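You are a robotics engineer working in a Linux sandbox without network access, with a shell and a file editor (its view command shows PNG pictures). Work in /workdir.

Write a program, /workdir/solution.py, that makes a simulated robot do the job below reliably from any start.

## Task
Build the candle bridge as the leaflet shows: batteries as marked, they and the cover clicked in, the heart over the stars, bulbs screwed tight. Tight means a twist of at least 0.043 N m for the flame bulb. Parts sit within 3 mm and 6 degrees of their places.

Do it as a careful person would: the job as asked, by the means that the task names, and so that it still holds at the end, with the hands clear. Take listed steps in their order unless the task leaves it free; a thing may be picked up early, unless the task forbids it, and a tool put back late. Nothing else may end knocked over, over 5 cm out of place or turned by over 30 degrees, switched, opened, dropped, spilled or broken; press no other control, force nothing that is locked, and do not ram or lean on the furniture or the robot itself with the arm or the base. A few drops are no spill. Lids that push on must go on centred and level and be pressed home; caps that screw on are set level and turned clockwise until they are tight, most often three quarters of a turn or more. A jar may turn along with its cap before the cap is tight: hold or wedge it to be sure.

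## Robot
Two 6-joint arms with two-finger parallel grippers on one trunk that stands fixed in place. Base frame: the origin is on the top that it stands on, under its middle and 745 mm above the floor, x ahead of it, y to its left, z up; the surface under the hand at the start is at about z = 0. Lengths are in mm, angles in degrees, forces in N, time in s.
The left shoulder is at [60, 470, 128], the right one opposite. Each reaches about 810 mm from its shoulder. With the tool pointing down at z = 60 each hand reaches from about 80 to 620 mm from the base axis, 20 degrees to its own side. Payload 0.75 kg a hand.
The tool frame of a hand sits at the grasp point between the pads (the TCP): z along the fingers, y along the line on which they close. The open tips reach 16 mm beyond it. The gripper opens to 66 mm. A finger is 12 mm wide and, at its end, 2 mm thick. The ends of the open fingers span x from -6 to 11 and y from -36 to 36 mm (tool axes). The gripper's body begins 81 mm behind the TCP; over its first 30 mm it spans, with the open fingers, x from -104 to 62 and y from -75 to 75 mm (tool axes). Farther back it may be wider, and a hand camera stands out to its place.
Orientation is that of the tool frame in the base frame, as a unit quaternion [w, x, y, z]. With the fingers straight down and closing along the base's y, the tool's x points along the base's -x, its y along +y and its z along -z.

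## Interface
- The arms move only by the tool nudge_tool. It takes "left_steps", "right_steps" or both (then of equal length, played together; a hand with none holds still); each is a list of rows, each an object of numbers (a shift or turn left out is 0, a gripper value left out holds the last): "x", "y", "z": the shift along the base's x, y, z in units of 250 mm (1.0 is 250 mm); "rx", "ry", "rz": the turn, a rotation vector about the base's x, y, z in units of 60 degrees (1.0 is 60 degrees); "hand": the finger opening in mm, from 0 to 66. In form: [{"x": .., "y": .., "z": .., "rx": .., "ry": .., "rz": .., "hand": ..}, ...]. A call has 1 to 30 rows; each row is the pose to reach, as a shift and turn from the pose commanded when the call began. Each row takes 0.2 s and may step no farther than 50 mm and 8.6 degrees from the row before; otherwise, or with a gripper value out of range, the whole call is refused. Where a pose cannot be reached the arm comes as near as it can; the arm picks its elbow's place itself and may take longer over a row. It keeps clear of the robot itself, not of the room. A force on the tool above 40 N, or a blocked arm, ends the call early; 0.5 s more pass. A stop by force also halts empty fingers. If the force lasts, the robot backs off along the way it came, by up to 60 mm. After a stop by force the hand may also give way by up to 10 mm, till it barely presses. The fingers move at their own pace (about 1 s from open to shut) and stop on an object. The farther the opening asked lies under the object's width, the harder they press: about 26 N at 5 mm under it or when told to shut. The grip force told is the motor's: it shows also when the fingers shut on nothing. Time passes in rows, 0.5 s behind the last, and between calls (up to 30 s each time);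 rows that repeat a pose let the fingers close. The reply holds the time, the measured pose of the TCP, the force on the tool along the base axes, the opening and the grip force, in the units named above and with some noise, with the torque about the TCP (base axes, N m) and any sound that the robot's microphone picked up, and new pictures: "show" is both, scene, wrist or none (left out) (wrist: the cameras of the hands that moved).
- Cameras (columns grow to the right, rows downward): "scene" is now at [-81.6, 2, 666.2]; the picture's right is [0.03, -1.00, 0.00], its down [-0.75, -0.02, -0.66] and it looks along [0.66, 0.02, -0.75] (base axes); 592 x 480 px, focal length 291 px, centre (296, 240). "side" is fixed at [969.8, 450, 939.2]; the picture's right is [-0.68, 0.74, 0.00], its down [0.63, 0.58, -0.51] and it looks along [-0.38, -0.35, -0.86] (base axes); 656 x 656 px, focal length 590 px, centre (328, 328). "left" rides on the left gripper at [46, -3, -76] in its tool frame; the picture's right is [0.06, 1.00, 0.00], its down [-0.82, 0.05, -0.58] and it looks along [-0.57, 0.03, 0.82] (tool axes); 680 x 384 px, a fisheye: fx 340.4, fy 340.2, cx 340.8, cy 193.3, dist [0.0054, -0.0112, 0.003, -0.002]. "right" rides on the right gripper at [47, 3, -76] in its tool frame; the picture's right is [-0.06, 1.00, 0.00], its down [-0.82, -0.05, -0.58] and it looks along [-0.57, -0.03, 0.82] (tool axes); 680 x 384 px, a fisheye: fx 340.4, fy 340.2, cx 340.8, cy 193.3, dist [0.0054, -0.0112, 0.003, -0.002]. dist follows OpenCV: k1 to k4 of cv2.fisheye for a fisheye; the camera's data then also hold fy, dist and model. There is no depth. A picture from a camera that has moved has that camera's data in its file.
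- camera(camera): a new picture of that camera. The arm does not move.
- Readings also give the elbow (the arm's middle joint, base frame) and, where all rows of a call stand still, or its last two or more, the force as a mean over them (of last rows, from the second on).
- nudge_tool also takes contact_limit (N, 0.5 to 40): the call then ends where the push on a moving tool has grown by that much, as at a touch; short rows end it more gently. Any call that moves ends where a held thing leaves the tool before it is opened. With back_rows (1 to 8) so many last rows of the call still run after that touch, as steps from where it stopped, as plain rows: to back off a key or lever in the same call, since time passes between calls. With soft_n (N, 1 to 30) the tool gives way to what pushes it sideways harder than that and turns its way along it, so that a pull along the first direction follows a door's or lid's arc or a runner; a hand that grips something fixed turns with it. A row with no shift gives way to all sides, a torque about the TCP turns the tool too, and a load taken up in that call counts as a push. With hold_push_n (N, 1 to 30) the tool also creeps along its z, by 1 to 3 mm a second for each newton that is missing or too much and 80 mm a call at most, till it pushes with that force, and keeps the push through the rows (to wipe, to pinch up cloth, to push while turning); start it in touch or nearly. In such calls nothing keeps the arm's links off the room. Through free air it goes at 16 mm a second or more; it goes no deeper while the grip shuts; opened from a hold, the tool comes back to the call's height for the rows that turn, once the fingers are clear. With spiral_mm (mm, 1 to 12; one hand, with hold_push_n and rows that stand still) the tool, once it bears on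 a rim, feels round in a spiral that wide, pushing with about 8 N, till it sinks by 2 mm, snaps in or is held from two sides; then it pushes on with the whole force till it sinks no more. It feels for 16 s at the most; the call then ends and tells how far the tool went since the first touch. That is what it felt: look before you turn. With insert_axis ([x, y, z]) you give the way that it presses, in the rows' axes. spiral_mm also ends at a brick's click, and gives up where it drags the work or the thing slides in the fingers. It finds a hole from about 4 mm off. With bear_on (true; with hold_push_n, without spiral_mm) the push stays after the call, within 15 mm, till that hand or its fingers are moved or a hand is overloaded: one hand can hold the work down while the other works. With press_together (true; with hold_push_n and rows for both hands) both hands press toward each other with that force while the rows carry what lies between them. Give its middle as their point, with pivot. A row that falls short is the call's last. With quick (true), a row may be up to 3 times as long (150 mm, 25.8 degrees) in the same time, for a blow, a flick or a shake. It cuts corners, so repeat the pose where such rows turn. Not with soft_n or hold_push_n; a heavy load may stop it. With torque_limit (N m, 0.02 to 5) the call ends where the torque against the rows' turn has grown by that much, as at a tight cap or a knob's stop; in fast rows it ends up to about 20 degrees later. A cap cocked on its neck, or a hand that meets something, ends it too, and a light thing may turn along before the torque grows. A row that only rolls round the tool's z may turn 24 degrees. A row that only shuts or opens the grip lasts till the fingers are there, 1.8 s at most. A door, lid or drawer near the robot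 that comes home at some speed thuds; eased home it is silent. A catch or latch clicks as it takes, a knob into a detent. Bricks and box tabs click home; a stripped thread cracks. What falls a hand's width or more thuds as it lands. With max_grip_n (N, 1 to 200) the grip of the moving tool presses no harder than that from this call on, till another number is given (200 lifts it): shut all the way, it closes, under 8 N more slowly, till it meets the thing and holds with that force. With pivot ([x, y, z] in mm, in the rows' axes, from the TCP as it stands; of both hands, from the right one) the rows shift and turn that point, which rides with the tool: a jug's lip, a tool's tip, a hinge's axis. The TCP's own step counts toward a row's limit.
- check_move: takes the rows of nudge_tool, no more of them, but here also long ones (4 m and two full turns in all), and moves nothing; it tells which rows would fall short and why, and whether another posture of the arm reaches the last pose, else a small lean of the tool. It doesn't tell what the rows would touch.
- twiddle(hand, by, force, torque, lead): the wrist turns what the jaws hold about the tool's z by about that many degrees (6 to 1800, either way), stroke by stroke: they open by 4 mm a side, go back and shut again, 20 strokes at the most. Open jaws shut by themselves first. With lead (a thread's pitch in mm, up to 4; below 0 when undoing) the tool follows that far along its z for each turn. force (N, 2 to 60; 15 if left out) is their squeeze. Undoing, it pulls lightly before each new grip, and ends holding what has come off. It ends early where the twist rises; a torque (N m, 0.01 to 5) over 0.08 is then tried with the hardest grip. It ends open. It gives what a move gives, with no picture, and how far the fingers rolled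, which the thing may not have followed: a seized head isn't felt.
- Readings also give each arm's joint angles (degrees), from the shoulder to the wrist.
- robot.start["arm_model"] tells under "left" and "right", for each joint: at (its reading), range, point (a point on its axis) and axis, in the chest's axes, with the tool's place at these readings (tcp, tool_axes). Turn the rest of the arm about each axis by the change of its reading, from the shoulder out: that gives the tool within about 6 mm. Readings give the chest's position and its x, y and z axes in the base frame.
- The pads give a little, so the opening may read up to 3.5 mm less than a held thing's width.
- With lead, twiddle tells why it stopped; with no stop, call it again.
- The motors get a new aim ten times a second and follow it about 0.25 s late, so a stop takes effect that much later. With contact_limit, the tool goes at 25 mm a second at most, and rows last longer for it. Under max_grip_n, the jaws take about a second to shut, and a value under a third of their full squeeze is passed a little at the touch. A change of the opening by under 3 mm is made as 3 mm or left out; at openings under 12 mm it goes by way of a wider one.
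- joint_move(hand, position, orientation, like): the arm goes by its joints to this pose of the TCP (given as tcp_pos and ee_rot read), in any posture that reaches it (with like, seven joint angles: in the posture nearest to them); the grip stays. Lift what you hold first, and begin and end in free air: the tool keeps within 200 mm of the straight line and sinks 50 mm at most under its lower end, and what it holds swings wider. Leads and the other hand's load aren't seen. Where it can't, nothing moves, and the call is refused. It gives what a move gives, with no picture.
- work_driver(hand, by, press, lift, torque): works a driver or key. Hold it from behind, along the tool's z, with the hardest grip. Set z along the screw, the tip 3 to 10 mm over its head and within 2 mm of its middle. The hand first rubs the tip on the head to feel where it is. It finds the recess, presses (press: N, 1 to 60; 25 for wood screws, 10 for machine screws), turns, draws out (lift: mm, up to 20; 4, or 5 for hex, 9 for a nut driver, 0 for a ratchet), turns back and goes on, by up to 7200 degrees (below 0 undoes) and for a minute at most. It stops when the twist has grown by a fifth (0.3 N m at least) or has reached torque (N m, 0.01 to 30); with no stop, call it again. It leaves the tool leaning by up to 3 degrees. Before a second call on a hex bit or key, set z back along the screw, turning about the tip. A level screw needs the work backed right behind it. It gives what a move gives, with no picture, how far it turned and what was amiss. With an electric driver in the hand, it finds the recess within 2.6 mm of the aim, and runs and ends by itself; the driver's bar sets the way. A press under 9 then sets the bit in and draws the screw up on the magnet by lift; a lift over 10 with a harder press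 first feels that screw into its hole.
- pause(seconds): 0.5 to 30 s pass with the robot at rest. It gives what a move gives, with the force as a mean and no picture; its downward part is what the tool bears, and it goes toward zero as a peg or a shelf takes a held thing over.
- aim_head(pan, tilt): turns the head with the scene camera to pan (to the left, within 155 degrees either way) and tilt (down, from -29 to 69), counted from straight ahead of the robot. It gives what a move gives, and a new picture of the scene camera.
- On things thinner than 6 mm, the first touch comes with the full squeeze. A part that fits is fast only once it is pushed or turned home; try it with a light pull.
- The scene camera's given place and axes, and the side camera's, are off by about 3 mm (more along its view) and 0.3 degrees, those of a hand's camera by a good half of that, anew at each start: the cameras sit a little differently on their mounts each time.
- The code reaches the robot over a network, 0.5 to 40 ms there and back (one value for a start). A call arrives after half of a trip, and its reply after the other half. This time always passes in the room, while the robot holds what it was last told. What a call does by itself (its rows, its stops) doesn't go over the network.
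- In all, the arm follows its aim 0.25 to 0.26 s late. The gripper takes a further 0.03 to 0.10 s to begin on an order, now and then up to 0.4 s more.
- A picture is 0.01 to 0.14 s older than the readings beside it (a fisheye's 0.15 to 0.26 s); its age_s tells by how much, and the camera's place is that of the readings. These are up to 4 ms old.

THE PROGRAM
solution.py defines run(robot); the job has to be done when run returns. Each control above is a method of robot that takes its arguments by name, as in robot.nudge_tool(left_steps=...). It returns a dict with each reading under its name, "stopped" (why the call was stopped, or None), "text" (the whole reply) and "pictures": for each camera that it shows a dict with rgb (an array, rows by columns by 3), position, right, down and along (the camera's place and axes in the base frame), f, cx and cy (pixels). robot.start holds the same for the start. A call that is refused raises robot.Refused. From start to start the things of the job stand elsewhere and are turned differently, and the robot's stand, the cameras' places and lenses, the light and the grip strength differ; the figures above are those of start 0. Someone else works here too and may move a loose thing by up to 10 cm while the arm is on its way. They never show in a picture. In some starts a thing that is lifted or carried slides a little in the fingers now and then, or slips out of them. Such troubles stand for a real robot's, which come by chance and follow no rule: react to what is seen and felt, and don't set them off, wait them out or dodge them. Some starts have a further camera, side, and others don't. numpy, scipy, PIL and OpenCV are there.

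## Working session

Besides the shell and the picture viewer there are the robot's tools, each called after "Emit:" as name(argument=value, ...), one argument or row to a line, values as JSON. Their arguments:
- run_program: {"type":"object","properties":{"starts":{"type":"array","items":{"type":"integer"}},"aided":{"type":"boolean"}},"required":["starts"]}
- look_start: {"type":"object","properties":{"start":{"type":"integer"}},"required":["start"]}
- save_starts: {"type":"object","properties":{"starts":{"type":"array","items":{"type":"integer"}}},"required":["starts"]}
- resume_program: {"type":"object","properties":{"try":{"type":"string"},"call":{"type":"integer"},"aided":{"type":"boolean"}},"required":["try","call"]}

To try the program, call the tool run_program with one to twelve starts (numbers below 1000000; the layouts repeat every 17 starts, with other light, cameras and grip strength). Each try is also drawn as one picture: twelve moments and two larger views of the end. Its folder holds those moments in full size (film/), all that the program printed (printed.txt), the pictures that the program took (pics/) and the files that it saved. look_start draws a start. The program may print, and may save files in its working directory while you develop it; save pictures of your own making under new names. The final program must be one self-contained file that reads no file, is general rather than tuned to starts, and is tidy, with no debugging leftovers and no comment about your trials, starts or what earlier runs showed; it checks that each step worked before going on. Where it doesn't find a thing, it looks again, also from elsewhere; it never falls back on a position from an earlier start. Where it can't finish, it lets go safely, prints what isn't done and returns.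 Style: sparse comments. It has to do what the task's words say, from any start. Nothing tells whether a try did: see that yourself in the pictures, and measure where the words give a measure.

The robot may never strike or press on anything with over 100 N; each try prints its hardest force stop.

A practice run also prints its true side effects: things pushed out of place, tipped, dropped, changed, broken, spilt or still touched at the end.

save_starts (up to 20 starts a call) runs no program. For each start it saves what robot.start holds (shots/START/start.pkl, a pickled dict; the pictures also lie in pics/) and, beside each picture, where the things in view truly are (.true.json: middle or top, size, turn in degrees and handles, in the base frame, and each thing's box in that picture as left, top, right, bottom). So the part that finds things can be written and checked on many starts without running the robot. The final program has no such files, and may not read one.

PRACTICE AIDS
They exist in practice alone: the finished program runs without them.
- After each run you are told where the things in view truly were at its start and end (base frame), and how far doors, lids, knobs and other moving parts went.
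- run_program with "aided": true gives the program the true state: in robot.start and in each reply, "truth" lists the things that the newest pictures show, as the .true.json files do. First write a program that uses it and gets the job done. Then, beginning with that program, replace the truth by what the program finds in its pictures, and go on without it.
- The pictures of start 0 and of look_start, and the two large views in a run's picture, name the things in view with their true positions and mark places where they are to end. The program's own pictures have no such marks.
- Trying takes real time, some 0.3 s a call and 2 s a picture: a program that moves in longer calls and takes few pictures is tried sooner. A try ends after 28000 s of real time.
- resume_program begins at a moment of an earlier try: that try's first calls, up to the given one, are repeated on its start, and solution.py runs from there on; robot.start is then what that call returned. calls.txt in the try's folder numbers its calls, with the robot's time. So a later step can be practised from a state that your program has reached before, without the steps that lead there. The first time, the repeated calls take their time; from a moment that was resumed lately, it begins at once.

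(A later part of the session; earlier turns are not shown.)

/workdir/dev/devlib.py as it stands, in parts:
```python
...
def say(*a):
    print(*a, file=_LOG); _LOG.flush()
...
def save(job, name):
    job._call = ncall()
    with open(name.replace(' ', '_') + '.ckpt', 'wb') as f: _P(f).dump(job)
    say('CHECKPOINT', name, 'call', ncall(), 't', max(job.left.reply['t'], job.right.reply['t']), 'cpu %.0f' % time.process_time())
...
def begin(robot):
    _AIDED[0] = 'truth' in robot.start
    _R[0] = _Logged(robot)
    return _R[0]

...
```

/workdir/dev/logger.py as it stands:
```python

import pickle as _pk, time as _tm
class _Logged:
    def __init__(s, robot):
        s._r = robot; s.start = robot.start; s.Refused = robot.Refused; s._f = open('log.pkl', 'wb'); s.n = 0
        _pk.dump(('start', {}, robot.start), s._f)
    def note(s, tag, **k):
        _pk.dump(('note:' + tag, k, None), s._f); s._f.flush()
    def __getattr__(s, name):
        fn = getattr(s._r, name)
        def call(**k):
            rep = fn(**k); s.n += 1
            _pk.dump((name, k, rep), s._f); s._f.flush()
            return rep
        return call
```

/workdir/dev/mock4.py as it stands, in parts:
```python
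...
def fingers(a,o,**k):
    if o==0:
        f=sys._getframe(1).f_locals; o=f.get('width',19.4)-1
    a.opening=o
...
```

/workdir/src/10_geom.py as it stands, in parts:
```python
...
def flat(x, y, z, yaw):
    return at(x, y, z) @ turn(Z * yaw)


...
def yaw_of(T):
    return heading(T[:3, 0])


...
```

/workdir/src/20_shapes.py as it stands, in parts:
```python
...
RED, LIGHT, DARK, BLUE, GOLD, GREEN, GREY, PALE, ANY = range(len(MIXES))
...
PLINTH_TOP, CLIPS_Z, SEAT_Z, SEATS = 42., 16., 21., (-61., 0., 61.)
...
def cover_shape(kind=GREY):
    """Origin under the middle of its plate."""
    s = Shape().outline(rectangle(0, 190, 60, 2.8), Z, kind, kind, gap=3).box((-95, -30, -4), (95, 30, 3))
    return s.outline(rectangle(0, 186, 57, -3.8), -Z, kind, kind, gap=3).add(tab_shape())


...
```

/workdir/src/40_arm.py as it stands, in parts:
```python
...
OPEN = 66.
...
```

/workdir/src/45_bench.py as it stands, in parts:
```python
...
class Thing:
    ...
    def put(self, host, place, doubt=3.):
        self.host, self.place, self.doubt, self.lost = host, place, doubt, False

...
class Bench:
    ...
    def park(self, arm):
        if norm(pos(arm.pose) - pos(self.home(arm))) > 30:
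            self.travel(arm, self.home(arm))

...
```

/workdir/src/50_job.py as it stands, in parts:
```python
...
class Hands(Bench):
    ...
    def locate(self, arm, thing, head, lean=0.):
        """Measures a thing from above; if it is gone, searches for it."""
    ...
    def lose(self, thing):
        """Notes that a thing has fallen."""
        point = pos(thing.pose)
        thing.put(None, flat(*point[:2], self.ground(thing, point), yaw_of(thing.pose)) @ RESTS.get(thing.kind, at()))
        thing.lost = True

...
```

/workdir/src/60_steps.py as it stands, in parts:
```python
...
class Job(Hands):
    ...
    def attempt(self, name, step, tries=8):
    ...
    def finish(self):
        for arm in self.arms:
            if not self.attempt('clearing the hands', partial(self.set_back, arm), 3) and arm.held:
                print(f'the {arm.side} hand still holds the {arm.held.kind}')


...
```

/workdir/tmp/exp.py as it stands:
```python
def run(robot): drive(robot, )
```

```bash
cd /workdir; sed -n 420,720p src/60_steps.py
```

```text
                if arch.pose[2, 3] < ARCH_Z + 2.5:
                    break
            if arch.pose[2, 3] > ARCH_Z + 8:
                raise Trouble('the tenons are stuck')
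            self.release(arm, 44, plinth, place)
            arm.go(arm.within(arm.pose @ at(z=-100)), 15.)
        miss = self.review(arch)
        if miss is None:
            raise Trouble('the arch is not on the plinth')
        if miss[2] > PROUD:
            self.tamp(arm, carry(arch.pose, (0, 0, STEPS[2])), yaw_of(plinth.pose), 17, PUSHES[:5], [arch])
            raise Trouble('the arch stood proud')

    # ---- rings, sleeves and bulbs

    def review(self, thing):
        """Looks at a part on the bridge, from more places unless it is plainly home; returns its least offset."""
        misses = []
        self.park(self.right)
        for stand in (BEFORE, NEARER, BESIDE):
            self.face(self.left, self.plinth.pose, stand, pos(inv(self.plinth.pose) @ thing.pose))
            miss = self.offset(self.left, thing)
            misses += [] if miss is None else [miss]
            if misses and misses[-1][2] < PROUD:
                break
        return min(misses, key=lambda miss: miss[2], default=None)

    def post(self, i):
        """The top of a post."""
        return self.arch.pose @ at(POSTS[i], 0, STEPS[i] + POST_TALL)

    def find_post(self, arm, i, view):
        self.need(arm, self.plinth, view)
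        fit = self.fit(arm, view, post_shape(), self.post(i) @ at(z=-POST_TALL), slack(1., .3, .2, 0), [self.arch],
                       camera=False)
        return fit.pose @ at(z=POST_TALL) if fit.good(.5, 10) else self.post(i)

    def peer(self, arm, i, poses, head):
        """The pose, shifted as little as may be from one of these, from which a post's top shows past the load."""
        socket = carry(self.post(i), skin((-10, -10, -14), (10, 10, 2), 5))
        shifts = carry(turn(Z * head), lattice(range(-56, 33, 8), range(-32, 33, 8), [0]))
        options = [(arm.view.clear(carry(inv(shifted(T, shift) @ arm.mount), socket)).mean() - norm(shift) / 200,
                    shifted(T, shift)) for T in poses for shift in shifts if arm.reaches(shifted(T, shift), 2)]
        options.sort(key=lambda option: -option[0])
        return self.choose(arm, [T for _, T in options[:40]], lambda T: [T], ease=14, load=True)

    def stack(self, i):
        return [self.parts[kind][i] for kind in DRESSING]

    def headings(self, arm, i):
        """A hand's headings at a post, the easiest first."""
        side, bearing = np.sign(arm.base[1, 3]), arm.bearing(pos(self.post(i)))
        return sorted(side * np.arange(-110, -5, 8), key=lambda head: abs(head - (bearing - side * 90) / 2))

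    def take_part(self, part, i):
        arm = self.left
        grip, reach, opening, width, squeeze, _, depths = DRESSING[part.kind]

        def hold(T, head, tilt):
            return T @ at(z=grip) @ downward(head, tilt) @ (reach if tilt in TILTS else at(z=-10))

        def onto_post(option):
            return threading(lambda z: hold(at(*pos(self.post(i)) + Z * z), *option), option[0], depths[-1])

        def easiest(tilts):
            options = [(head, tilt) for tilt in tilts for head in self.headings(arm, i)]
            return self.choose(arm, options, onto_post, self.stack(i), width + 6)[1]
        try:
            self.locate(arm, part, 0)
            # A part that lies on its side is taken aslant, and goes on its post with the hand aslant the other way.
            fallen = lean_of(part.pose) > 45
            tilt = easiest(SLANTS if fallen else TILTS)
            head = self.choose(arm, [0] if fallen else sorted(range(-135, 136, 15), key=abs),
                               lambda h: [hold(part.pose, h, tilt) @ at(z=-d) for d in (0, 35)], [part], opening)
        except OutOfReach:
            if part.askew and (part.kind == 'ring' or lean_of(part.pose) > 45):
                self.relay(arm, part, partial(hold, head=0, tilt=easiest(TILTS if part.kind == 'ring' else SLANTS)))
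            raise
        self.grasp(arm, part, lambda T: hold(T, head, tilt), opening, width, 35, squeeze)
        arm.go(up(arm.pose, 30), 15.)

    def thread_part(self, arm, part, i):
        """Lowers the held part over its post as far as the hand can go."""
        *_, width, _, _, depths = DRESSING[part.kind]

        def over(top, head, height):
            T = upright(downward(head, tilt_of(part.place)) @ part.place)
            return at(*(pos(top) + Z * height - pos(T))) @ T @ inv(part.place)

        def passes(head):
            return threading(partial(over, self.post(i), head), head, depths[-1])
        self.inspect(arm)
        try:
            head = self.choose(arm, self.headings(arm, i), passes, self.stack(i), width + 6)
        except OutOfReach:
            heads = arm.bearing(pos(self.post(i))) + np.array(sorted(range(-160, 161, 20), key=abs))
            head = self.choose(arm, heads, lambda head: passes(head)[1:], self.stack(i), width + 6)
        self.travel(arm, self.peer(arm, i, [self.tucked(arm, over(self.post(i), head, z)) for z in (50, 60)], head))
        self.sight(arm, self.plinth, self.inspect(arm))
        for peck in PECKS:
            self.travel(arm, self.peer(arm, i, [over(self.post(i), head, z) for z in (12, 20)], head))
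            top = shifted(self.find_post(arm, i, self.inspect(arm)), np.r_[peck, 0])
            arm.go(over(top, head, 6), 8.)
            arm.settle(over(top, head, 5), .3)
            arm.glide(over(top, head, -7), 2.5)
            if part.pose[2, 3] < top[2, 3] - 3.5:
                break
            arm.go(over(top, head, 8), 6.)
        else:
            raise Trouble(f'the {part.kind} did not go on')
        depth = self.choose(arm, depths, lambda d: [over(top, head, -d)], self.stack(i), width + 6)
        arm.glide(over(top, head, -depth), 6.)
        if part.pose[2, 3] > top[2, 3] - min(depth - 3.5, 12):
            raise Trouble(f'the {part.kind} caught on its post')

    def dress(self, kind, i):
        part = self.parts[kind][i]
        arm = self.right if part.host is self.right else self.left
        *_, width, _, height, _ = DRESSING[kind]
        seat = at(POSTS[i], 0, STEPS[i] + height)
        if part.lost and norm(pos(inv(self.post(i)) @ part.pose)[:2]) < 8:
            part.put(self.arch, seat)
        self.park(self.other(arm))
        if part.host is None:
            self.take_part(part, i)
        if part.host is arm:
            self.thread_part(arm, part, i)
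            self.release(arm, width + 7, self.arch, seat)
            self.turned[i] = 0.
            self.withdraw(arm)
        if kind == 'sleeve':
            # Up here it stands against the white leaflet.
            part.shape = sleeve_shape(ANY, ANY)
        miss = self.review(part)
        if miss is None:
            part.shape = SHAPES[kind]()
            self.lose(part)
            self.search(arm, part)
            raise Trouble(f'the {kind} fell off')
        if miss[2] > PROUD and kind != 'bulb':
            rim = carry(part.pose, Z * (RING_FLOOR if kind == 'ring' else 65))
            self.tamp(arm, rim + miss[:3], self.headings(arm, i)[0], 16, PUSHES[:2], [self.arch, *self.stack(i)])
            raise Trouble(f'the {kind} stood proud')

    def stroke_for(self, arm, i, tilt):
        """The longest run of headings through which the hand can roll round a bulb at that tilt."""
        belly, toward = carry(self.parts['bulb'][i].pose, Z * BELLY), arm.bearing(pos(self.post(i)))
        own = [*self.stack(i), self.other(arm)]
        best, run = [], []
        for off in range(160, -161, -10):
            T = at(*belly) @ downward(toward + off, tilt, toward) @ at(z=-10)
            free = (tilt * abs(np.sin(off * RAD)) < 6.5 and arm.reaches(T, 7)
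                    and self.clearance(arm, [T], own, 28)[0] > 4)
            run = run + [toward + off] if free else []
            best = max(best, run, key=len)
        return best

    def find_bulb(self, arm, i, give):
        """Fits a bulb near where it stands in its socket after the turns that it has had."""
        bulb, view = self.parts['bulb'][i], arm.look()
        bulb.place[2, 3] = STEPS[i] + POST_TALL - np.interp(self.turned[i], (0, THREAD), (LOOSE_DEPTH, TIGHT_DEPTH))
        self.sight(arm, self.plinth, view)
        return Fit(view, bulb.shape, bulb.pose, give, camera=False)

    def check_thread(self, arm, i, opening):
        """A gripped bulb that has left its socket would fall; it stays in the hand, to be set in again."""
        bulb, fit = self.parts['bulb'][i], self.find_bulb(arm, i, slack(4, 4, 12, 0))
        seen, miss = fit.good(.6, 25), twist_between(bulb.pose, fit.pose)
        if (norm(miss[:3]) > 4.5 or norm(miss[3:]) > 12) if seen else abs(arm.opening - opening) > .6:
            arm.hold(bulb, inv(arm.pose) @ (fit.pose if seen else bulb.pose))
            raise Trouble('the bulb came out of its socket')

    def screw(self, i):
        bulb = self.parts['bulb'][i]
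        if bulb.host is not self.arch:
            self.dress('bulb', i)
        for tilt, arm in ((tilt, arm) for tilt in range(0, 20, 2) for arm in self.arms):
            heads = self.stroke_for(arm, i, tilt)
            if len(heads) > 4:
                break
        else:
            raise Trouble('no arm reaches the bulb')
        self.park(self.other(arm))
        toward = arm.bearing(pos(self.post(i)))

        def hold(T, head=heads[0]):
            return at(*carry(T, Z * BELLY)) @ downward(head, tilt, toward) @ at(z=-10)

        def seen():
            for _ in range(2):
                fit = self.find_bulb(arm, i, slack(1.5, 1.5, 1.5, 0))
                if fit.good(.45, 15):
                    return fit.pose
            self.lose(bulb)
            raise Trouble('the bulb is not in its socket')
        middle = heads[len(heads) // 2]
        self.overlook(arm, carry(bulb.pose, Z * 50), toward, 25)
        T = seen()
        arm.fingers(30)
        self.travel(arm, self.tucked(arm, up(hold(T, middle), 42)))
        arm.go(hold(T, middle), 10.)
        arm.roll(middle - heads[0])
        squeeze, proof = 10, 0
        while self.turned[i] < 2 * THREAD + 300:
            arm.settle(hold(seen()), .35, 1.)
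            arm.fingers(0, max_grip_n=squeeze)
            opening, loose = arm.opening, self.turned[i] < 200
            if not 15 < opening < 21:
                raise Trouble('missed the bulb')
            arm.bear(arm.pose, 4 if loose else 2)
            rolled, tight = self.stroke(arm, heads[0] - heads[-1], THREAD - 180 - self.turned[i])
            self.turned[i] += rolled
            arm.rest()
            if loose:
                self.check_thread(arm, i, opening)
            arm.fingers(28)
            # A stop counts once it has held through fresh grips; an early one has to hold through more.
            proof = proof + 1 + (self.turned[i] > THREAD - 60) if tight else 0
            if proof >= 4:
                arm.roll(heads[0] - middle - rolled)
                self.withdraw(arm)
                return
            arm.roll(-rolled)
            squeeze += 2 * (self.turned[i] > THREAD + 270 and not tight)
        raise Trouble('the bulb does not come tight')

    def stroke(self, arm, length, free):
        """Rolls the held bulb on, in long strides while it is sure to be free; tells how far, and if it came tight."""
        rolled, earlier = 0, self.twists[arm.side]
        while rolled + 20 <= length:
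            stride = min(60 if rolled < free else 20, length - rolled)
            arm.roll(stride)
            rolled += stride
            usual, twists = np.median(earlier + [.04] * 3), [arm.twist]
            while twists[0] > usual + .04 and len(twists) < 6:
                arm.roll(2.)
                rolled += 2
                twists.append(arm.twist)
            if len(twists) > 1 and np.mean(twists[1:]) > usual + .05:
                return rolled, True
            if free > -180:
                earlier.append(twists[0])
        return rolled, False

    def look_over(self):
        """The bulbs hold all else on the posts."""
        for i, bulb in self.parts['bulb'].items():
            if self.review(bulb) is None:
                raise Trouble(f'bulb {i + 1} has left its socket')

    # ---- the whole

    def steps(self):
        yield 'survey', self.survey
        yield 'making room', self.make_room
        yield 'plinth', self.carry_plinth
        yield 'markings', self.read_plinth
        for seat, cell in enumerate(self.cells):
            yield f'battery {seat + 1}', partial(self.fit_cell, cell, seat)
        yield 'cover', self.fit_cover
        yield 'heart', self.face_heart
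        yield 'arch', self.fit_arch
        for kind in DRESSING:
            for i in ORDER:
                yield f'{kind} {i + 1}', partial(self.dress, kind, i)
                if kind == 'bulb':
                    yield f'tightening bulb {i + 1}', partial(self.screw, i)
        yield 'last look', self.look_over

    def attempt(self, name, step, tries=8):
        for again in range(tries):
            try:
                if again:
                    self.recover()
                if again in (3, 6) and self.plinth and self.plinth.host is None:
                    self.search(self.left, self.plinth)
                step()
                return True
            except (Trouble, self.robot.Refused, ValueError, cv2.error) as trouble:
                print(f'{name}: {trouble}')
        return False

    def finish(self):
        for arm in self.arms:
            if not self.attempt('clearing the hands', partial(self.set_back, arm), 3) and arm.held:
                print(f'the {arm.side} hand still holds the {arm.held.kind}')


def run(robot):
    job = Job(robot)
    failed = next((name for name, step in job.steps() if not job.attempt(name, step)), None)
    job.finish()
    print(f'not done: {failed} and all steps after it' if failed else 'the candle bridge is built')
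```

```bash
cd /workdir; cat src/45_bench.py; cat dev/build.sh dev/go.sh; ls runs/041_start95 runs/041_start95/pics | head -80
```

```text
# ---------------------------------------------------------------- the bench: what is where, and how to get there

TIPS = at(-2.5, 0, -17)
TILTS = range(0, 46, 2)
SURE = .62
SHEET_RIM = np.linspace(SHEET, np.roll(SHEET, 1, 0), 40).reshape(-1, 3)
WEIGHTS = {'plinth': 4.5, 'battery': .7, 'cover': .4, 'arch': 1.6}


class Thing:
    """A thing lies free, or rides at its place on a host: another thing or an arm."""

    def __init__(self, kind, shape, pose):
        self.kind, self.shape, self.weight = kind, shape, WEIGHTS.get(kind, 0.)
        self.origin, self.askew = pose, False
        self.put(None, pose, 6.)

    @property
    def pose(self):
        return self.place if self.host is None else self.host.pose @ self.place

    def put(self, host, place, doubt=3.):
        self.host, self.place, self.doubt, self.lost = host, place, doubt, False

    def part_of(self, other):
        return self is other or isinstance(self.host, Thing) and self.host.part_of(other)


def vantage(arm, eye, target):
    """The tool's pose that puts its camera at a point, looking at another."""
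    T = downward(heading(target - eye), angle_between(target - eye, -Z) - 35)
    return shifted(T, eye - pos(T @ arm.mount))


class Bench:
    def __init__(self, robot):
        self.robot = robot
        self.arms = self.left, self.right = Arm(robot, 'left'), Arm(robot, 'right')
        self.things, self.trays, self.plinth, self.leaflet = [], [], None, None

    def add(self, kind, shape, pose):
        self.things.append(Thing(kind, shape, pose))
        return self.things[-1]

    def other(self, arm):
        return self.right if arm is self.left else self.left

    # ---- getting about

    def obstacles(self, arm, skip, points, within):
        """The solids near some points, but for the arm's own and the skipped things."""
        room, other = Shape(), self.other(arm)
        if other not in skip:
            room.add(hand_shape(other.opening), other.pose)
        for thing in self.things:
            radius = np.linalg.norm(np.vstack(thing.shape.corners), axis=1).max()
            near = np.linalg.norm(points - pos(thing.pose), axis=1).min() < radius + within
            if near and thing not in skip and thing is not arm.held:
                room.add(thing.shape, thing.pose, edges=False)
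        return room

    def clearance(self, arm, poses, skip=(), opening=None, load=True):
        hulls = [arm.hull(T, opening, load) for T in poses]
        room = self.obstacles(arm, skip, np.vstack([points[::3] for points, _ in hulls]), 70)
        room.box((-2000, -2000, -50), (2000, 2000, -4))
        gaps = [(room.gap(points) - radii).min() for points, radii in hulls]
        if self.leaflet and self.leaflet not in skip:
            gaps = np.minimum(gaps, [arm.elbow_room(T, carry(self.leaflet.pose, SHEET_RIM)) for T in poses])
        return np.array(gaps)

    def tucked(self, arm, T, spare=6.):
        """T, drawn in until the arm reaches it with its elbow clear of the leaflet."""
        for more in range(0, 40, 4):
            pose = arm.within(T, spare + more)
            if not self.leaflet or arm.elbow_room(pose, carry(self.leaflet.pose, SHEET_RIM)) > 8:
                break
        return pose

    def choose(self, arm, options, poses, skip=(), opening=None, ease=20, load=False):
        """The first option for which the arm reaches all of poses(option) with ease and keeps clear."""
        gaps = {}
        for spare, margin in ((ease, 6), (14, 6), (8, 4), (2, 1)):
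            for i, option in enumerate(options):
                if all(arm.reaches(T, spare) for T in poses(option)):
                    if i not in gaps:
                        gaps[i] = self.clearance(arm, poses(option), skip, opening, load).min()
                    if gaps[i] >= margin:
                        return option
        raise OutOfReach(f'the {arm.side} arm finds no posture for it')

    def route(self, arm, goal, margin):
        """A clear way to the goal: direct, or else up, across and down."""
        start, step = arm.pose, 16 if arm.held else 30
        ends = self.clearance(arm, [start, goal])
        best = -np.inf, -np.inf, None
        for height in (0, *np.arange(min(start[2, 3], goal[2, 3]) + 30, 420, 30)):
            a, b = (self.tucked(arm, up(T, height - T[2, 3])) if height > T[2, 3] else T for T in (start, goal))
            rise, fall = ([] if A is B else line(A, B, step) for A, B in ((start, a), (b, goal)))
            poses = rise + arm.swing(a, b, 1.5 * step) + fall
            if not all(arm.reaches(T, -4) for T in poses):
                continue
            near = [np.array([norm(pos(T) - pos(end)) for T in poses]) for end in (start, goal)]
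            need = np.minimum(np.minimum(ends[0] - 1 + .15 * near[0], ends[1] - 1 + .15 * near[1]), margin)
            gaps = self.clearance(arm, poses)
            if (gaps - need).min() > best[0]:
                best = (gaps - need).min(), gaps.min(), poses
            if best[0] >= 0:
                break
        spare, gap, poses = best
        if spare < -margin / 2 and gap < 3:
            raise Trouble(f'no clear way for the {arm.side} arm')
        return poses

    def travel(self, arm, goal, margin=22.):
        if not arm.follow(self.route(arm, goal, margin)):
            raise Trouble(f'the {arm.side} arm was stopped on its way')

    def home(self, arm):
        return at(310, arm.base[1, 3] * 1.08, 300) @ downward(0)

    def park(self, arm):
        if norm(pos(arm.pose) - pos(self.home(arm))) > 30:
            self.travel(arm, self.home(arm))

    # ---- seeing

    def parts_of(self, thing):
        return [part for part in self.things if part.part_of(thing)]

    def whole(self, thing):
        """The shape of a thing with all that rides on it."""
        shape = Shape()
        for part in self.parts_of(thing):
            shape.add(part.shape, inv(thing.pose) @ part.pose)
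        return shape

    def fit(self, arm, view, shape, pose, give, skip, **options):
        """Fits a shape, minding what else stands in the camera's way."""
        own = view.blocker
        sights = np.linspace(pos(view.pose), pos(pose), 6)
        view.blocker = Shape().add(own).add(self.obstacles(arm, skip, sights, 60), inv(view.pose), edges=False)
        fit = Fit(view, shape, pose, give, **options)
        view.blocker = own
        return fit

    def sight(self, arm, thing, view=None, least=.45):
        """Fits a free thing in the arm's picture; updates its pose and the arm's calibration."""
        view = view or arm.look()
        give = slack(thing.doubt, 7, 6, 6) if thing.askew else slack(thing.doubt, .2, .05, thing.doubt / 3)
        fit = self.fit(arm, view, self.whole(thing), thing.pose, give, self.parts_of(thing))
        if not fit.good(least, 20) or least >= SURE and fit.weakest < .3:
            return None
        thing.put(None, arm.learn(fit) if fit.k else fit.pose)
        return fit

    def need(self, arm, thing, view=None, least=.45):
        fit = self.sight(arm, thing, view, least)
        if fit is None:
            raise Trouble(f'the {thing.kind} is not where it was')
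        return fit
#!/bin/bash
# build.sh            -> final solution;  build.sh exp.py -> library + logger + experiment
cd /workdir
out=solution.py; : > $out
for f in src/*.py; do cat $f >> $out; printf '\n\n' >> $out; done
if [ -n "$1" ]; then cat dev/logger.py dev/devlib.py $1 >> $out; else python3 - <<'P'
s=open('/workdir/solution.py').read().rstrip('\n')+'\n'; open('/workdir/solution.py','w').write(s)
P
fi
python3 -m py_compile $out && echo built
#!/bin/bash
# go.sh "kwargs for drive"  -> builds a dev solution
cd /workdir; echo "def run(robot): drive(robot, $1)" > tmp/exp.py; dev/build.sh tmp/exp.py
runs/041_start95:
calls.txt
film
film.png
pics
printed.txt
solution.py

runs/041_start95/pics:
000_left.json
000_left.png
000_right.json
000_right.png
000_scene.json
000_scene.png
000_side.json
000_side.png
006_left.json
006_left.png
010_right.json
010_right.png
011_scene.json
011_scene.png
014_left.json
014_left.png
016_left.json
016_left.png
032_left.json
032_left.png
035_left.json
035_left.png
043_left.json
043_left.png
046_left.json
046_left.png
052_right.json
052_right.png
054_right.json
054_right.png
072_right.json
072_right.png
074_right.json
074_right.png
087_right.json
087_right.png
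091_right.json
091_right.png
093_right.json
093_right.png
109_right.json
109_right.png
111_right.json
111_right.png
126_right.json
126_right.png
130_right.json
130_right.png
132_right.json
132_right.png
141_right.json
141_right.png
144_right.json
144_right.png
163_right.json
163_right.png
168_right.json
168_right.png
170_right.json
170_right.png
172_right.json
172_right.png
186_left.json
186_left.png
195_right.json
195_right.png
202_right.json
202_right.png
204_right.json
204_right.png
206_right.json
```

View /workdir/runs/041_start95/film.png

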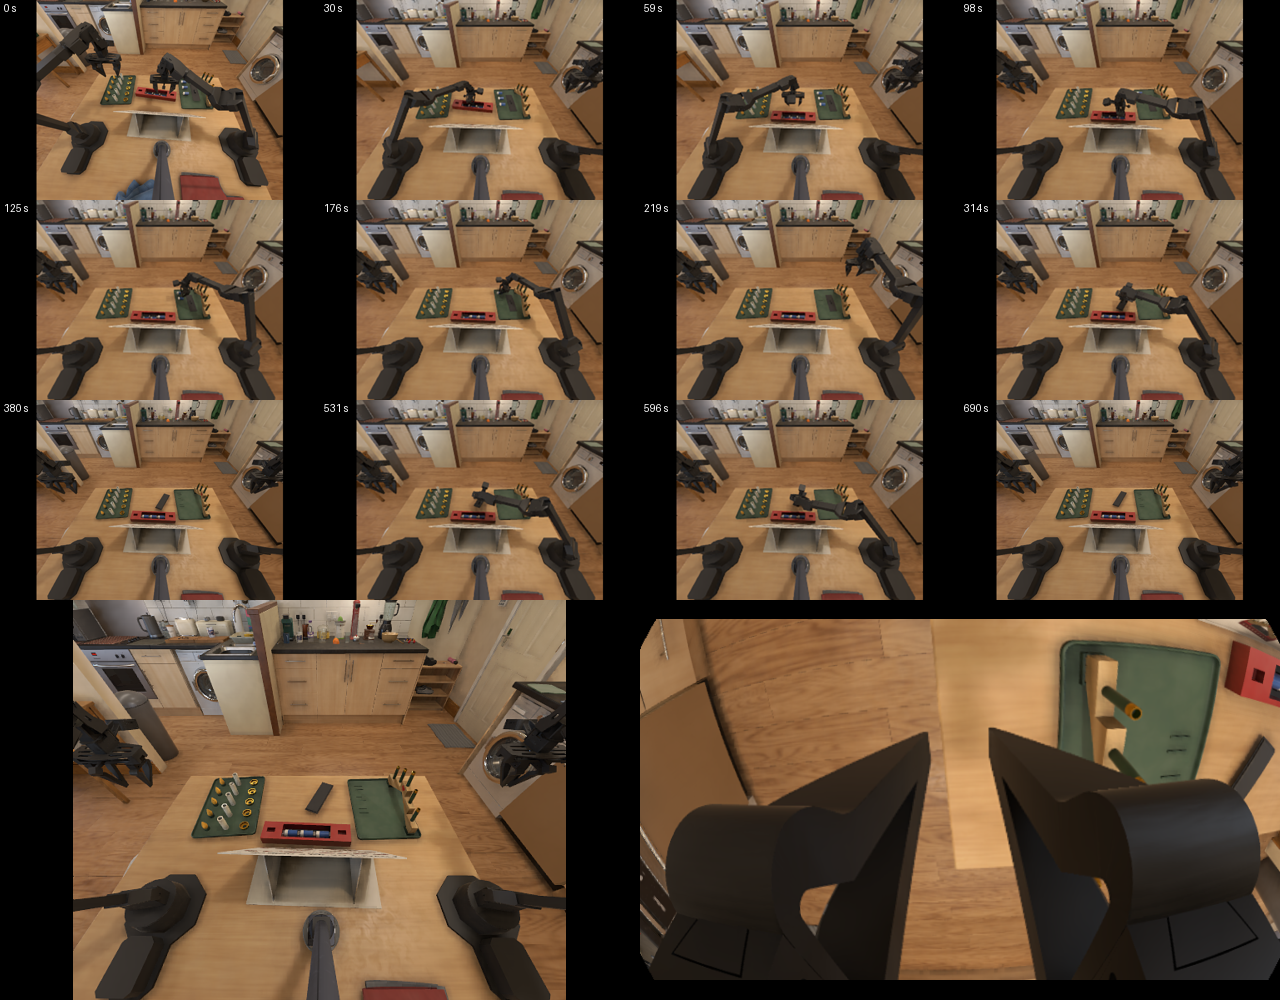

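```bash
cd /workdir; sed -n 184,215p runs/041_start95/calls.txt | cut -c1-100 | tr '\n' ';'; tail -2 runs/041_start95/calls.txt; cat > tmp/expD.py <<'E'
def run(robot):
    robot = begin(robot); job = Job(robot); res = []
    try:
        with _ctx.redirect_stdout(_LOG):
            for arm in job.arms: arm.fingers(OPEN)
            job.attempt('survey', job.survey)
            job.attempt('plinth', lambda: job.locate(job.left, job.plinth, yaw_of(job.plinth.pose) - 180))
            job.marks = [0, 0, 0]
            for seat, cell in enumerate(job.cells): cell.put(job.plinth, flat(SEATS[seat], 0, SEAT_Z, 0))
            job.park(job.left)
            job.cover.shape = cover_shape(ANY)
            job.cover.put(None, flat(470, -20, 0, 90)); job.lose(job.cover)
            save(job, 'ready')
            res.append(job.attempt('cover', job.fit_cover, 8))
            job.finish()
    except Exception:
        say(_tb.format_exc()); print(_tb.format_exc()[-300:])
    say('RESULT', res); print(res)
E
dev/build.sh tmp/expD.py
```

```text
184 308.9 s nudge_tool;185 310.1 s nudge_tool;186 311.6 s nudge_tool;187 312.3 s joint_move;188 314.3 s nudge_tool;189 315.0 s joint_move;190 316.9 s nudge_tool;191 318.9 s nudge_tool;192 323.7 s nudge_tool;193 328.2 s nudge_tool;194 332.7 s nudge_tool;195 334.1 s nudge_tool;196 336.6 s nudge_tool;197 336.6 s camera;198 341.9 s nudge_tool;199 346.4 s nudge_tool;200 350.9 s nudge_tool;201 352.2 s nudge_tool;202 352.3 s camera;203 354.8 s nudge_tool;204 354.8 s camera;205 356.6 s nudge_tool;206 358.3 s nudge_tool;207 359.4 s nudge_tool;208 360.6 s nudge_tool;209 361.7 s nudge_tool;210 362.8 s nudge_tool;211 363.9 s nudge_tool;212 365.1 s nudge_tool;213 366.6 s nudge_tool;214 367.3 s joint_move;215 368.6 s nudge_tool;372 684.1 s nudge_tool
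373 690.1 s nudge_tool
built
```

Emit:
resume_program(
  try="041_start95",
  call=373,
  aided=true,
)

```text
start 95: the program ran to its end; ended at 982 s after 130 calls; force stops 0; side effects: none; picture: runs/043_start95/film.png
truly, at the start (base frame, mm): candle plinth middle [423.0, 65.0, 21.0], turned 83.0 degrees; stepped arch middle [474.0, -346.0, 101.0], turned -178.0 degrees; drip ring middle [614.0, 331.0, 10.0], turned 94.0 degrees; candle sleeve middle [609.0, 406.0, 37.0], turned 94.0 degrees; drip ring middle [551.0, 326.0, 10.0], turned 94.0 degrees; candle sleeve middle [545.0, 401.0, 37.0], turned 94.0 degrees; drip ring middle [487.0, 321.0, 10.0], turned 94.0 degrees; candle sleeve middle [481.0, 396.0, 37.0], turned 94.0 degrees; drip ring middle [423.0, 317.0, 10.0], turned 94.0 degrees; candle sleeve middle [417.0, 391.0, 37.0], turned 94.0 degrees; drip ring middle [359.0, 312.0, 10.0], turned 94.0 degrees; candle sleeve middle [354.0, 387.0, 37.0], turned 94.0 degrees; blue battery middle [585.0, -182.0, 17.0], turned 92.0 degrees; blue battery middle [515.0, -184.0, 17.0], turned 92.0 degrees; blue battery middle [445.0, -187.0, 17.0], turned 92.0 degrees; battery cover middle [471.0, -269.0, 15.0], turned -178.0 degrees
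truly, at the end (base frame, mm): candle plinth middle [315.0, 56.0, 21.0], turned 87.0 degrees; stepped arch middle [474.0, -347.0, 101.0], turned -178.0 degrees; drip ring middle [614.0, 331.0, 10.0], turned 94.0 degrees; candle sleeve middle [609.0, 406.0, 37.0], turned 94.0 degrees; drip ring middle [551.0, 326.0, 10.0], turned 94.0 degrees; candle sleeve middle [545.0, 401.0, 37.0], turned 94.0 degrees; drip ring middle [487.0, 321.0, 10.0], turned 94.0 degrees; candle sleeve middle [481.0, 396.0, 37.0], turned 94.0 degrees; drip ring middle [423.0, 317.0, 10.0], turned 94.0 degrees; candle sleeve middle [417.0, 391.0, 37.0], turned 94.0 degrees; drip ring middle [359.0, 312.0, 10.0], turned 94.0 degrees; candle sleeve middle [354.0, 387.0, 37.0], turned 94.0 degrees; blue battery middle [318.0, 117.0, 21.0], turned 87.0 degrees; blue battery middle [315.0, 56.0, 21.0], turned 88.0 degrees; blue battery middle [313.0, -5.0, 21.0], turned 88.0 degrees; battery cover middle [315.0, 56.0, 48.0], turned 87.0 degrees
[True]
```

```bash
cd /workdir; cut -c1-190 runs/043_start95/notes.txt | sed -n 1,200p
```

```text
3 fingers 66.0 l [302.9 505.9 308. ] F [ 2.2 -0.  -0.5] tq 0.02 open 65.5   
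4 fingers 66.0 r [ 307.1 -508.4  306.6] F [-0.9  0.5 -0.8] tq -0.02 open 65.5   
5 glide<go<survey miss [-1.8 -0.2  1.6] l [301.1 505.6 331.6] F [-5.2 -0.4 -7.6] tq 0.01 open 65.5   
6 glide<go<survey miss [-0.2 -1.5  1. ] l [309.8 506.1 301. ] F [0.2 0.4 3.8] tq -0.03 open 65.5   
7    fit 1 find_fingertips<survey<<module> 93/98 wk 0.89 moved [0. 0. 0. 0. 0. 0.] cam [ 0.5 -0.4 -1.8 -0.1 -0.   0.1]
8 glide<go<survey miss [-1.2 -0.6  1.2] r [ 305.8 -509.   331.2] F [-6.4  1.2 -7.8] tq -0.01 open 65.5   
9 glide<go<survey miss [-0.5 -0.1 -0.1] r [ 309.5 -507.7  299.9] F [ 7.8 -0.4  6.8] tq -0.05 open 65.5   
10    fit 2 find_fingertips<survey<<module> 94/98 wk 0.90 moved [0. 0. 0. 0. 0. 0.] cam [-2.   0.5  2.6 -0.   0.   0.1]
11    fit 3 spot<survey<<module> 345/418 wk 0.81 moved [-0.6 -1.8  0.   0.   0.  -0.6]
11    fit 4 spot<survey<<module> 164/170 wk 0.93 moved [-0.7 -3.8  0.   0.   0.   0.4]
11    fit 5 spot<survey<<module> 133/170 wk 0.75 moved [-4.1  6.2  0.   0.   0.   0.6]
11    fit 6 spot<survey<<module> 92/92 wk 0.98 moved [-0.2  0.8  0.   0.   0.   0.5]
11 choose overlook<locate [-92.6   0.    0. ]
12 travel<overlook<locate miss [ 3.2 -4.4  1.1] l [325.   55.4 130.1] F [-3.1  5.  -0. ] tq 0.02 open 65.5   
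13    fit 7 fit<sight<locate 185/236 wk 0.54 moved [-3.4  5.4 -0.  -0.  -0.  -0.2] cam [ 2.3 -0.4 -1.3  0.7 -0.2  0.4]
14 travel<park<<module> miss [-1.5  1.8  1.6] l [308.5 509.4 301.6] F [8.1 0.5 5. ] tq 0.03 open 65.5   
CHECKPOINT ready call 14 t 712.0 cpu 3
14 choose overlook<locate [-178.4    0.     0. ]
17 travel<overlook<locate miss [-1.1 -1.1  1.8] r [ 484.7 -353.   285.6] F [-11.5  -3.3  -7. ] tq -0.05 open 65.5   
18    fit 8 fit<sight<locate 280/296 wk 0.90 moved [ 3.9  2.9  0.  -0.   0.  -0.1] cam [ 3.4 -3.6 -0.9  1.  -1.  -0.2]
18 choose overlook<recognise [47.7  8.   0. ]
21 travel<overlook<recognise miss [ 0.  -1.8 -3.1] r [416.  -81.1 188.4] F [-7.7 -9.4 -4.2] tq 0.00 open 65.5   
22    fit 9 recognise<search<locate 94/183 wk 0.43 moved [-0.8 -3.4  4.1  2.4 -2.1  5. ]
22    fit 10 recognise<search<locate 142/183 wk 0.62 moved [-1.  -3.8  4.7  2.4 -1.7  5.3]
22    fit 11 recognise<search<locate 51/139 wk 0.08 moved [ 7.1 -7.6  2.9  3.3 -0.9 -4.1]
22    fit 12 recognise<search<locate 79/151 wk 0.09 moved [-2.2  3.2 -0.1 -4.4  3.1 -3.3]
22    fit 13 recognise<search<locate 41/162 wk 0.23 moved [-12.9   8.3   1.6 -20.3   7.3   2.3]
22    fit 14 recognise<search<locate 143/183 wk 0.62 moved [ 51.1 -35.7   4.5   2.4  -1.9   5.2]
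22    fit 15 recognise<search<locate 26/80 wk 0.09 moved [ -5.4 -12.9  -5.4   5.    7.6  -7.3]
22    fit 16 recognise<search<locate 44/87 wk 0.16 moved [ -3.3 -10.   -5.2  -5.1   7.1  -9.5]
22    fit 17 recognise<search<locate 27/110 wk 0.13 moved [-0.4  0.9  2.3  3.  -1.  -4.4]
22    fit 18 recognise<search<locate 60/134 wk 0.34 moved [15.4  2.9 -5.6 -1.7  2.6 -2.7]
23 travel<park<recognise miss [ 0.6 -0.2  0. ] r [ 310.6 -507.8  300. ] F [ 8.  -0.5  4.7] tq -0.01 open 65.5   
23 choose overlook<recognise [-45.3  16.    0. ]
24 travel<overlook<recognise miss [-0.1 -2.5  0.9] l [489.1  34.1 100.8] F [-12.6  13.4  -2.1] tq -0.02 open 65.5   
25    fit 19 recognise<search<locate 40/142 wk 0.27 moved [  6.5  27.9 -12.1  -2.4   5.9  -4.6]
25    fit 20 recognise<search<locate 125/161 wk 0.48 moved [-36.8  15.8   7.3  -0.3   0.   -4.1]
25    fit 21 recognise<search<locate 14/98 wk 0.16 moved [13.5 30.7  2.4 -5.8 -0.7 -4.4]
25    fit 22 recognise<search<locate 123/160 wk 0.46 moved [30.2 -7.7  7.7  0.1 -0.4 -4.1]
26 travel<park<locate miss [-0.5 -0.9  1.2] l [309.5 506.7 301.2] F [7.5 0.5 4.6] tq 0.04 open 65.5   
26 choose overlook<locate [90. 16.  0.]
27 travel<overlook<locate miss [-2.4 -0.   0.4] r [496.9 -28.7 110.1] F [-13.3 -13.8  -2.3] tq 0.03 open 65.5   
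28    fit 23 fit<sight<need 120/160 wk 0.33 moved [ 3.1  0.6 -1.5 -4.   2.  -0.1] cam [-2.4  1.7  0.3  0.   0.1  0.1]
28    fit 24 take_cover<fit_cover<<module> 0/36 wk 0.03 moved [ 0.  0.  0. -0.  0.  0.]
28 TROUBLE choose<turn_cover<take_cover<fit_cover the left arm finds no posture for it
28 TROUBLE choose<turn_cover<take_cover<fit_cover the right arm finds no posture for it
28 TROUBLE turn_cover<take_cover<fit_cover<<module> the cover lies where no hand gets at it
cover: the cover lies where no hand gets at it
30 choose overlook<locate [-178.5    0.     0. ]
32 travel<overlook<locate miss [-0.3  0.1 -0.4] r [ 489.5 -349.   283.5] F [14.6  4.3  5.2] tq -0.05 open 65.5   
33    fit 25 fit<sight<locate 276/293 wk 0.89 moved [-0.7  2.   0.  -0.   0.   0.1] cam [ 0.2 -0.5  0.   0.1 -0.1 -0. ]
33 choose overlook<locate [44.7 28.   0. ]
36 travel<overlook<locate miss [-1.4  0.2 -0.8] r [491.5 -11.4  90.3] F [1.9 2.4 3.8] tq 0.06 open 65.5   
37    fit 26 fit<sight<locate 121/131 wk 0.78 moved [-2.7 -0.9  2.7  1.8 -3.4 -2. ] cam [ 0.5 -0.1 -0.2 -0.1 -0.   0.1]
37 choose turn_cover<take_cover {'end': 180, 'tilt': 5, 'lean': 0}
38 travel<park<move miss [-1.8  0.9  1.7] r [ 308.2 -506.7  301.7] F [ 7.6 -0.7  4.2] tq -0.04 open 65.5   
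38 choose overlook<locate [-45.3  20.    0. ]
39 travel<overlook<locate miss [0.2 0.4 1.6] l [493.1  32.2 104.1] F [-11.3  11.1  -1.5] tq -0.03 open 65.5   
40    fit 27 fit<sight<locate 111/112 wk 0.81 moved [-3.1  2.8  6.1  2.1  0.9  2. ] cam [ 2.9 -2.  -1.2 -0.1 -0.4 -0.1]
43 travel<grasp<move miss [0.  0.8 0.3] l [456.7  35.   59. ] F [-13.1  15.   -2.1] tq 0.04 open 65.5   
44    fit 28 fit<sight<need 64/64 wk 0.95 moved [ 2.2 -2.4 -0.6 -0.2 -0.6  0.4] cam [-0.6  1.4  0.1  0.1  0.2  0.4]
45 fingers 69 l [455.7  36.1  59.2] F [-12.   14.1  -1.8] tq -0.00 open 65.5   
46 settle True [ 0.1  0.1  0.2 -0.3 -0.2 -0.1] l [458.3  31.7  57.6] F [-12.5  14.7  -0.7] tq 0.05 open 65.5   
47 glide<go<grasp miss [ 0.2 -0.5 -0.1] l [461.4  29.7  26.4] F [ 1.7 -2.5  4.1] tq 0.02 open 65.5   
52 settle True [-0.2 -0.5 -0.7 -0.2 -0.  -0.1] l [461.4  29.6  21.9] F [ 4.9 -5.6  1. ] tq -0.02 open 65.5   
53 fingers 0 l [461.4  29.7  21.9] F [ 3.2 -3.4  1.1] tq -0.00 open 59.3   
54 glide<go<move miss [ 0.4  0.2 -0.7] l [461.8  29.9  51.2] F [ 3.6 -3.7 -6.1] tq 0.01 open 59.3 held [519.9   4.   46. ]  
58 travel<set_back<move miss [-0.1 -0.5 -1.6] l [524.9   0.5 166.6] F [-13.    7.6   4.2] tq 0.01 open 59.3 held [524.7 -36.1 114.3]  
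59 glide<set_back<move miss [-0.7 -0.8 -0.7] l [524.3   0.2 137.5] F [-12.    7.4   4.9] tq 0.02 open 59.3 held [524.1 -36.2  85.2]  
61 fingers 71.3 l [524.2   0.1 137.1] F [-0.1  0.  -1.9] tq -0.00 open 65.9   
63 glide<withdraw<set_back miss [ 0.4 -0.3 -4. ] l [524.6  -0.2 157.2] F [16.2 -9.9 -8.7] tq -0.03 open 65.9   
64 glide<withdraw<set_back miss [-0.5 -0.8 -3.4] l [524.1  -1.  177.8] F [15.5 -9.8 -7.7] tq 0.02 open 65.9   
65 glide<withdraw<set_back miss [ 0.2 -0.3 -4.8] l [524.3  -1.3 197. ] F [ 16.2 -10.   -7.3] tq -0.01 open 65.9   
66 glide<withdraw<set_back miss [ 0.5 -0.3 -3.4] l [524.8  -1.7 217.6] F [11.7 -6.7 -6.3] tq -0.02 open 65.9   
68 travel<park<set_back miss [-0.2 -0.  -0.1] l [309.8 507.6 299.9] F [6.4 0.4 3.1] tq 0.05 open 65.9   
68 TROUBLE take_cover<fit_cover<<module> the cover lay upside down
cover: the cover lay upside down
70 choose overlook<locate [-178.4    0.     0. ]
73 travel<overlook<locate miss [-0.8 -1.2  1.7] r [ 488.3 -348.3  285.5] F [-14.2  -4.5  -9.2] tq -0.05 open 65.5   
74    fit 29 fit<sight<locate 281/295 wk 0.93 moved [ 0.3 -0.5 -0.   0.   0.   0.1] cam [-0.1  0.1  0.2 -0.  -0.1 -0. ]
77 travel<park<recognise miss [-0.3 -0.2  2.5] r [ 309.7 -507.8  302.5] F [ 7.5 -0.8  5.6] tq 0.00 open 65.5   
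77 choose overlook<recognise [-44.4  12.    0. ]
78 travel<overlook<recognise miss [ 2.  -0.4  1.7] l [460.5  79.7 191.1] F [-12.3  12.3  -5.5] tq -0.02 open 65.9   
79    fit 30 recognise<search<locate 115/181 wk 0.54 moved [-0.4  2.5  1.1  0.2 -0.5  1.4]
79    fit 31 recognise<search<locate 175/181 wk 0.89 moved [-0.3  2.3  0.7  0.2 -1.3  1.3]
79    fit 32 recognise<search<locate 66/184 wk 0.14 moved [ -6.6 -29.7  14.4  -9.6   6.7  -5. ]
79    fit 33 recognise<search<locate 158/181 wk 0.73 moved [ -2.5 -53.2   5.2  -0.    0.8   1.3]
79    fit 34 recognise<search<locate 74/173 wk 0.23 moved [ 5.1 14.3 -8.7 20.3 -6.4 11.5]
79    fit 35 recognise<search<locate 169/181 wk 0.80 moved [ 0.2 61.9 -0.5 -0.2 -2.   1.2]
79    fit 36 recognise<search<locate 26/161 wk 0.13 moved [-2.3  1.1 -0.6 -0.6 -1.5  0.9]
79    fit 37 recognise<search<locate 61/163 wk 0.31 moved [-4.3 -1.9  3.9 -3.4  1.8 -0.4]
79    fit 38 recognise<search<locate 32/108 wk 0.12 moved [-2.1  7.4 -4.8 -2.3 -4.3 -0.4]
79    fit 39 recognise<search<locate 48/118 wk 0.15 moved [ 1.5  9.  -2.2 -6.3 -4.4  1.7]
80 travel<park<recognise miss [-1.2 -0.6  1. ] l [308.8 507.  301. ] F [7.4 0.3 4.4] tq 0.00 open 65.9   
80 choose overlook<recognise [42.6 16.   0. ]
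81 travel<overlook<recognise miss [-1.9  1.6  0.9] r [493.2 -67.6 100.8] F [2.2 2.1 4.4] tq 0.02 open 65.5   
82    fit 40 recognise<search<locate 92/165 wk 0.47 moved [-0.2 34.4  0.9 -1.  -0.1  0.3]
82    fit 41 recognise<search<locate 125/165 wk 0.67 moved [ 0.6 33.8 -0.4 -0.  -0.7  1. ]
82    fit 42 recognise<search<locate 89/165 wk 0.43 moved [ -0.3 -25.6   1.   -1.1  -0.1   0.2]
82    fit 43 recognise<search<locate 120/162 wk 0.65 moved [ -0.5 -24.1  -1.8   0.   -7.3   1. ]
82 choose overlook<locate [43. 24.  0.]
83 travel<overlook<locate miss [-0.8  0.9  1.5] r [494.7 -34.4  99.9] F [-11.2 -13.7  -1.5] tq -0.02 open 65.5   
84    fit 44 fit<sight<need 110/131 wk 0.76 moved [ 1.8  1.4 -0.8 -0.1  1.3  0.1] cam [-0.3 -0.2  0.1 -0.   0.  -0. ]
84    fit 45 take_cover<fit_cover<<module> 10/29 wk 0.29 moved [ 0.1 -0.   0.  -0.2  0.   0.3]
84 choose posture<take_cover {'spin': 0, 'tilt': 26}
84 choose take_cover<fit_cover 6
85 travel<grasp<take_cover miss [-0.  -0.5  0.9] r [531.5 -58.1  52.5] F [3.5 2.5 4.4] tq -0.01 open 65.5   
86    fit 46 fit<sight<need 123/132 wk 0.85 moved [-0.4  0.7 -0.1 -0.1 -0.1 -0.5] cam [ 0.5 -0.7  0.  -0.  -0.  -0. ]
87 fingers 30 r [531.7 -59.2  48.9] F [-2.9 -1.7  1.6] tq 0.02 open 29.6   
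90 settle True [ 0.2  0.2  1.6  0.  -0.2  0.2] r [531.1 -56.6  53.2] F [-7.  -5.1 -3.1] tq 0.03 open 29.6   
91 glide<go<grasp miss [ 0.7 -0.2 -1.1] r [534.  -45.8  27.2] F [-15.2 -11.9   1.3] tq -0.03 open 29.6   
97 settle False [ 1.  -0.4  1.5 -0.2 -0.2 -0.1] r [534.7 -44.3  26.2] F [-2.6 -2.1  3.1] tq 0.03 open 29.6   
98 fingers 0 r [534.9 -44.   26.8] F [-3.2 -2.7  3.5] tq 0.08 open 11.3   
99 glide<go<take_cover miss [-2.1 -0.1 -4.1] r [529.  -61.4  58.5] F [17.7 13.  -2.8] tq -0.03 open 10.9 held [531.2 -56.4  34.7]  
100 travel<take_cover<fit_cover miss [ 1.  -0.2  0. ] r [529.9 -61.7 125. ] F [ 3.8  2.7 -4.9] tq -0.01 open 10.9 held [532.2 -56.8 101.2]  
102 travel<face<observe miss [ 0.3 -0.2 -0.7] l [444.2 158.  164.8] F [-11.8   8.6  -3.6] tq 0.03 open 65.9   
103    fit 47 fit<sight<need 384/423 wk 0.82 moved [ 0.9  0.3 -0.  -0.   0.   0.2] cam [-0.1  0.4  1.9 -0.2  0.4 -0.1]
104 travel<bring<fit_cover miss [ 0.8 -0.2 -2. ] r [319.6  50.4  85.9] F [ 9.8 16.3 -1.4] tq 0.00 open 10.9 held [319.9  55.6  61.9]  
105    fit 48 fit<watch<align 173/226 wk 0.69 moved [-0.2  0.4 -0.   0.   0.   0.1] cam [ 0.1 -0.4  0.3 -0.  -0.1 -0. ]
105    fit 49 fit<watch<align 115/138 wk 0.82 moved [-1.8  3.9  4.9  0.8  1.1  1.4]
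106 travel<face<observe miss [ 1.   1.2 -0.7] l [366.6 246.  183.3] F [ 9.6 -5.5  1.9] tq -0.01 open 65.9   
107    fit 50 fit<watch<align 151/158 wk 0.95 moved [ 0.3 -0.2 -0.  -0.   0.  -0. ] cam [-0.3  0.1  0.2  0.2 -0.  -0.2]
107    fit 51 fit<watch<align 131/153 wk 0.79 moved [-0.4  1.9  1.3 -0.1  0.  -0.3]
108 glide<go<align miss [ 1.9 -0.2  0.7] r [323.7  47.9  75.2] F [1.3 1.9 3.7] tq -0.03 open 10.9 held [320.9  55.8  54.6]  
111 settle True [-0.2  0.  -0.4  0.   0.   0.1] r [321.6  48.1  74.1] F [ 3.5  6.5 -0.6] tq 0.05 open 10.9 held [318.7  56.   53.5]  
112    fit 52 fit<watch<align 83/86 wk 0.91 moved [ 0.3 -0.7 -0.  -0.   0.  -0.1] cam [-0.1  0.5  0.3  0.1 -0.  -0.2]
112    fit 53 fit<watch<align 118/152 wk 0.78 moved [ 0.1  2.2  1.  -0.2  0.  -0.3]
113 glide<go<align miss [ 0.4  0.1 -0.6] r [321.9  47.7  74.1] F [ 6.9 12.  -0.9] tq 0.07 open 10.9 held [319.3  56.   53.3]  
114 settle True [ 0.1  0.2 -0.6 -0.2 -0.3  0.1] r [321.7  47.8  74. ] F [ 8.4 14.3 -1.6] tq -0.06 open 10.9 held [319.2  56.   53.2]  
115 glide<fit_cover<<module> miss [ 1.1 -0.4  0.1] r [322.7  47.2  65.8] F [1.  2.9 4. ] tq 0.03 open 10.9 held [320.1  55.7  45.1]  
116 bear 2 r [322.2  47.3  64.6] F [-2.4 -2.9  0.9] tq -0.01 open 10.9 held [319.6  55.7  43.9]  
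117 bear 4 r [322.2  47.5  63.9] F [0.3 0.2 5.2] tq -0.01 open 10.9 held [319.6  56.   43.2]  
118 bear 8 r [322.4  47.6  63.7] F [ 4.9  7.5 14.2] tq 0.05 open 10.9 held [319.9  56.1  43. ]  
119 bear 12 r [322.5  47.4  63.7] F [ 2.   3.2 16.4] tq 0.06 open 10.9 held [319.9  55.9  43. ]  
120 bear 16 r [322.3  47.4  63.7] F [-2.3 -3.3 17.6] tq 0.07 open 10.9 held [319.7  55.9  43. ]  
121 HEARD snap
121 bear 20 r [322.5  47.4  62.7] F [-2.5 -3.8 19.2] tq 0.04 open 10.9 held [319.9  55.8  42. ]  snap
123 fingers 30 r [322.   47.8  62.7] F [1.1 2.7 0.4] tq 0.03 open 30.0   
124 glide<go<fit_cover miss [ 0.7  0.9 -2.1] r [320.9  29.3 101.2] F [ 8.4 14.5 -1.8] tq -0.06 open 30.0   
125    fit 54 fit<sight<need 298/328 wk 0.77 moved [ 0.7 -1.2 -0.   0.   0.  -0.2] cam [-0.7  0.8 -0.6 -0.2 -0.  -0. ]
125    fit 55 fit<offset<fit_cover 182/193 wk 0.88 moved [ 0.1  1.2 -0.2 -0.5  0.  -0. ]
125 OFFSET cover [ 0.1  1.2 -0.2 -0.5  0.  -0. ]
127 travel<park<set_back miss [-0.8  1.3  1.1] l [309.2 508.9 301.1] F [ 0.7 -0.2 -5.6] tq -0.05 open 65.9   
128 fingers 36.0 r [319.6  28.1 102.1] F [-3.6 -6.  -1.8] tq -0.04 open 35.9   
130 travel<park<set_back miss [-2.6 -0.9  0.8] r [ 307.4 -508.5  300.8] F [ 7.7 -0.7  4.7] tq 0.01 open 35.9   
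RESULT [True]
```

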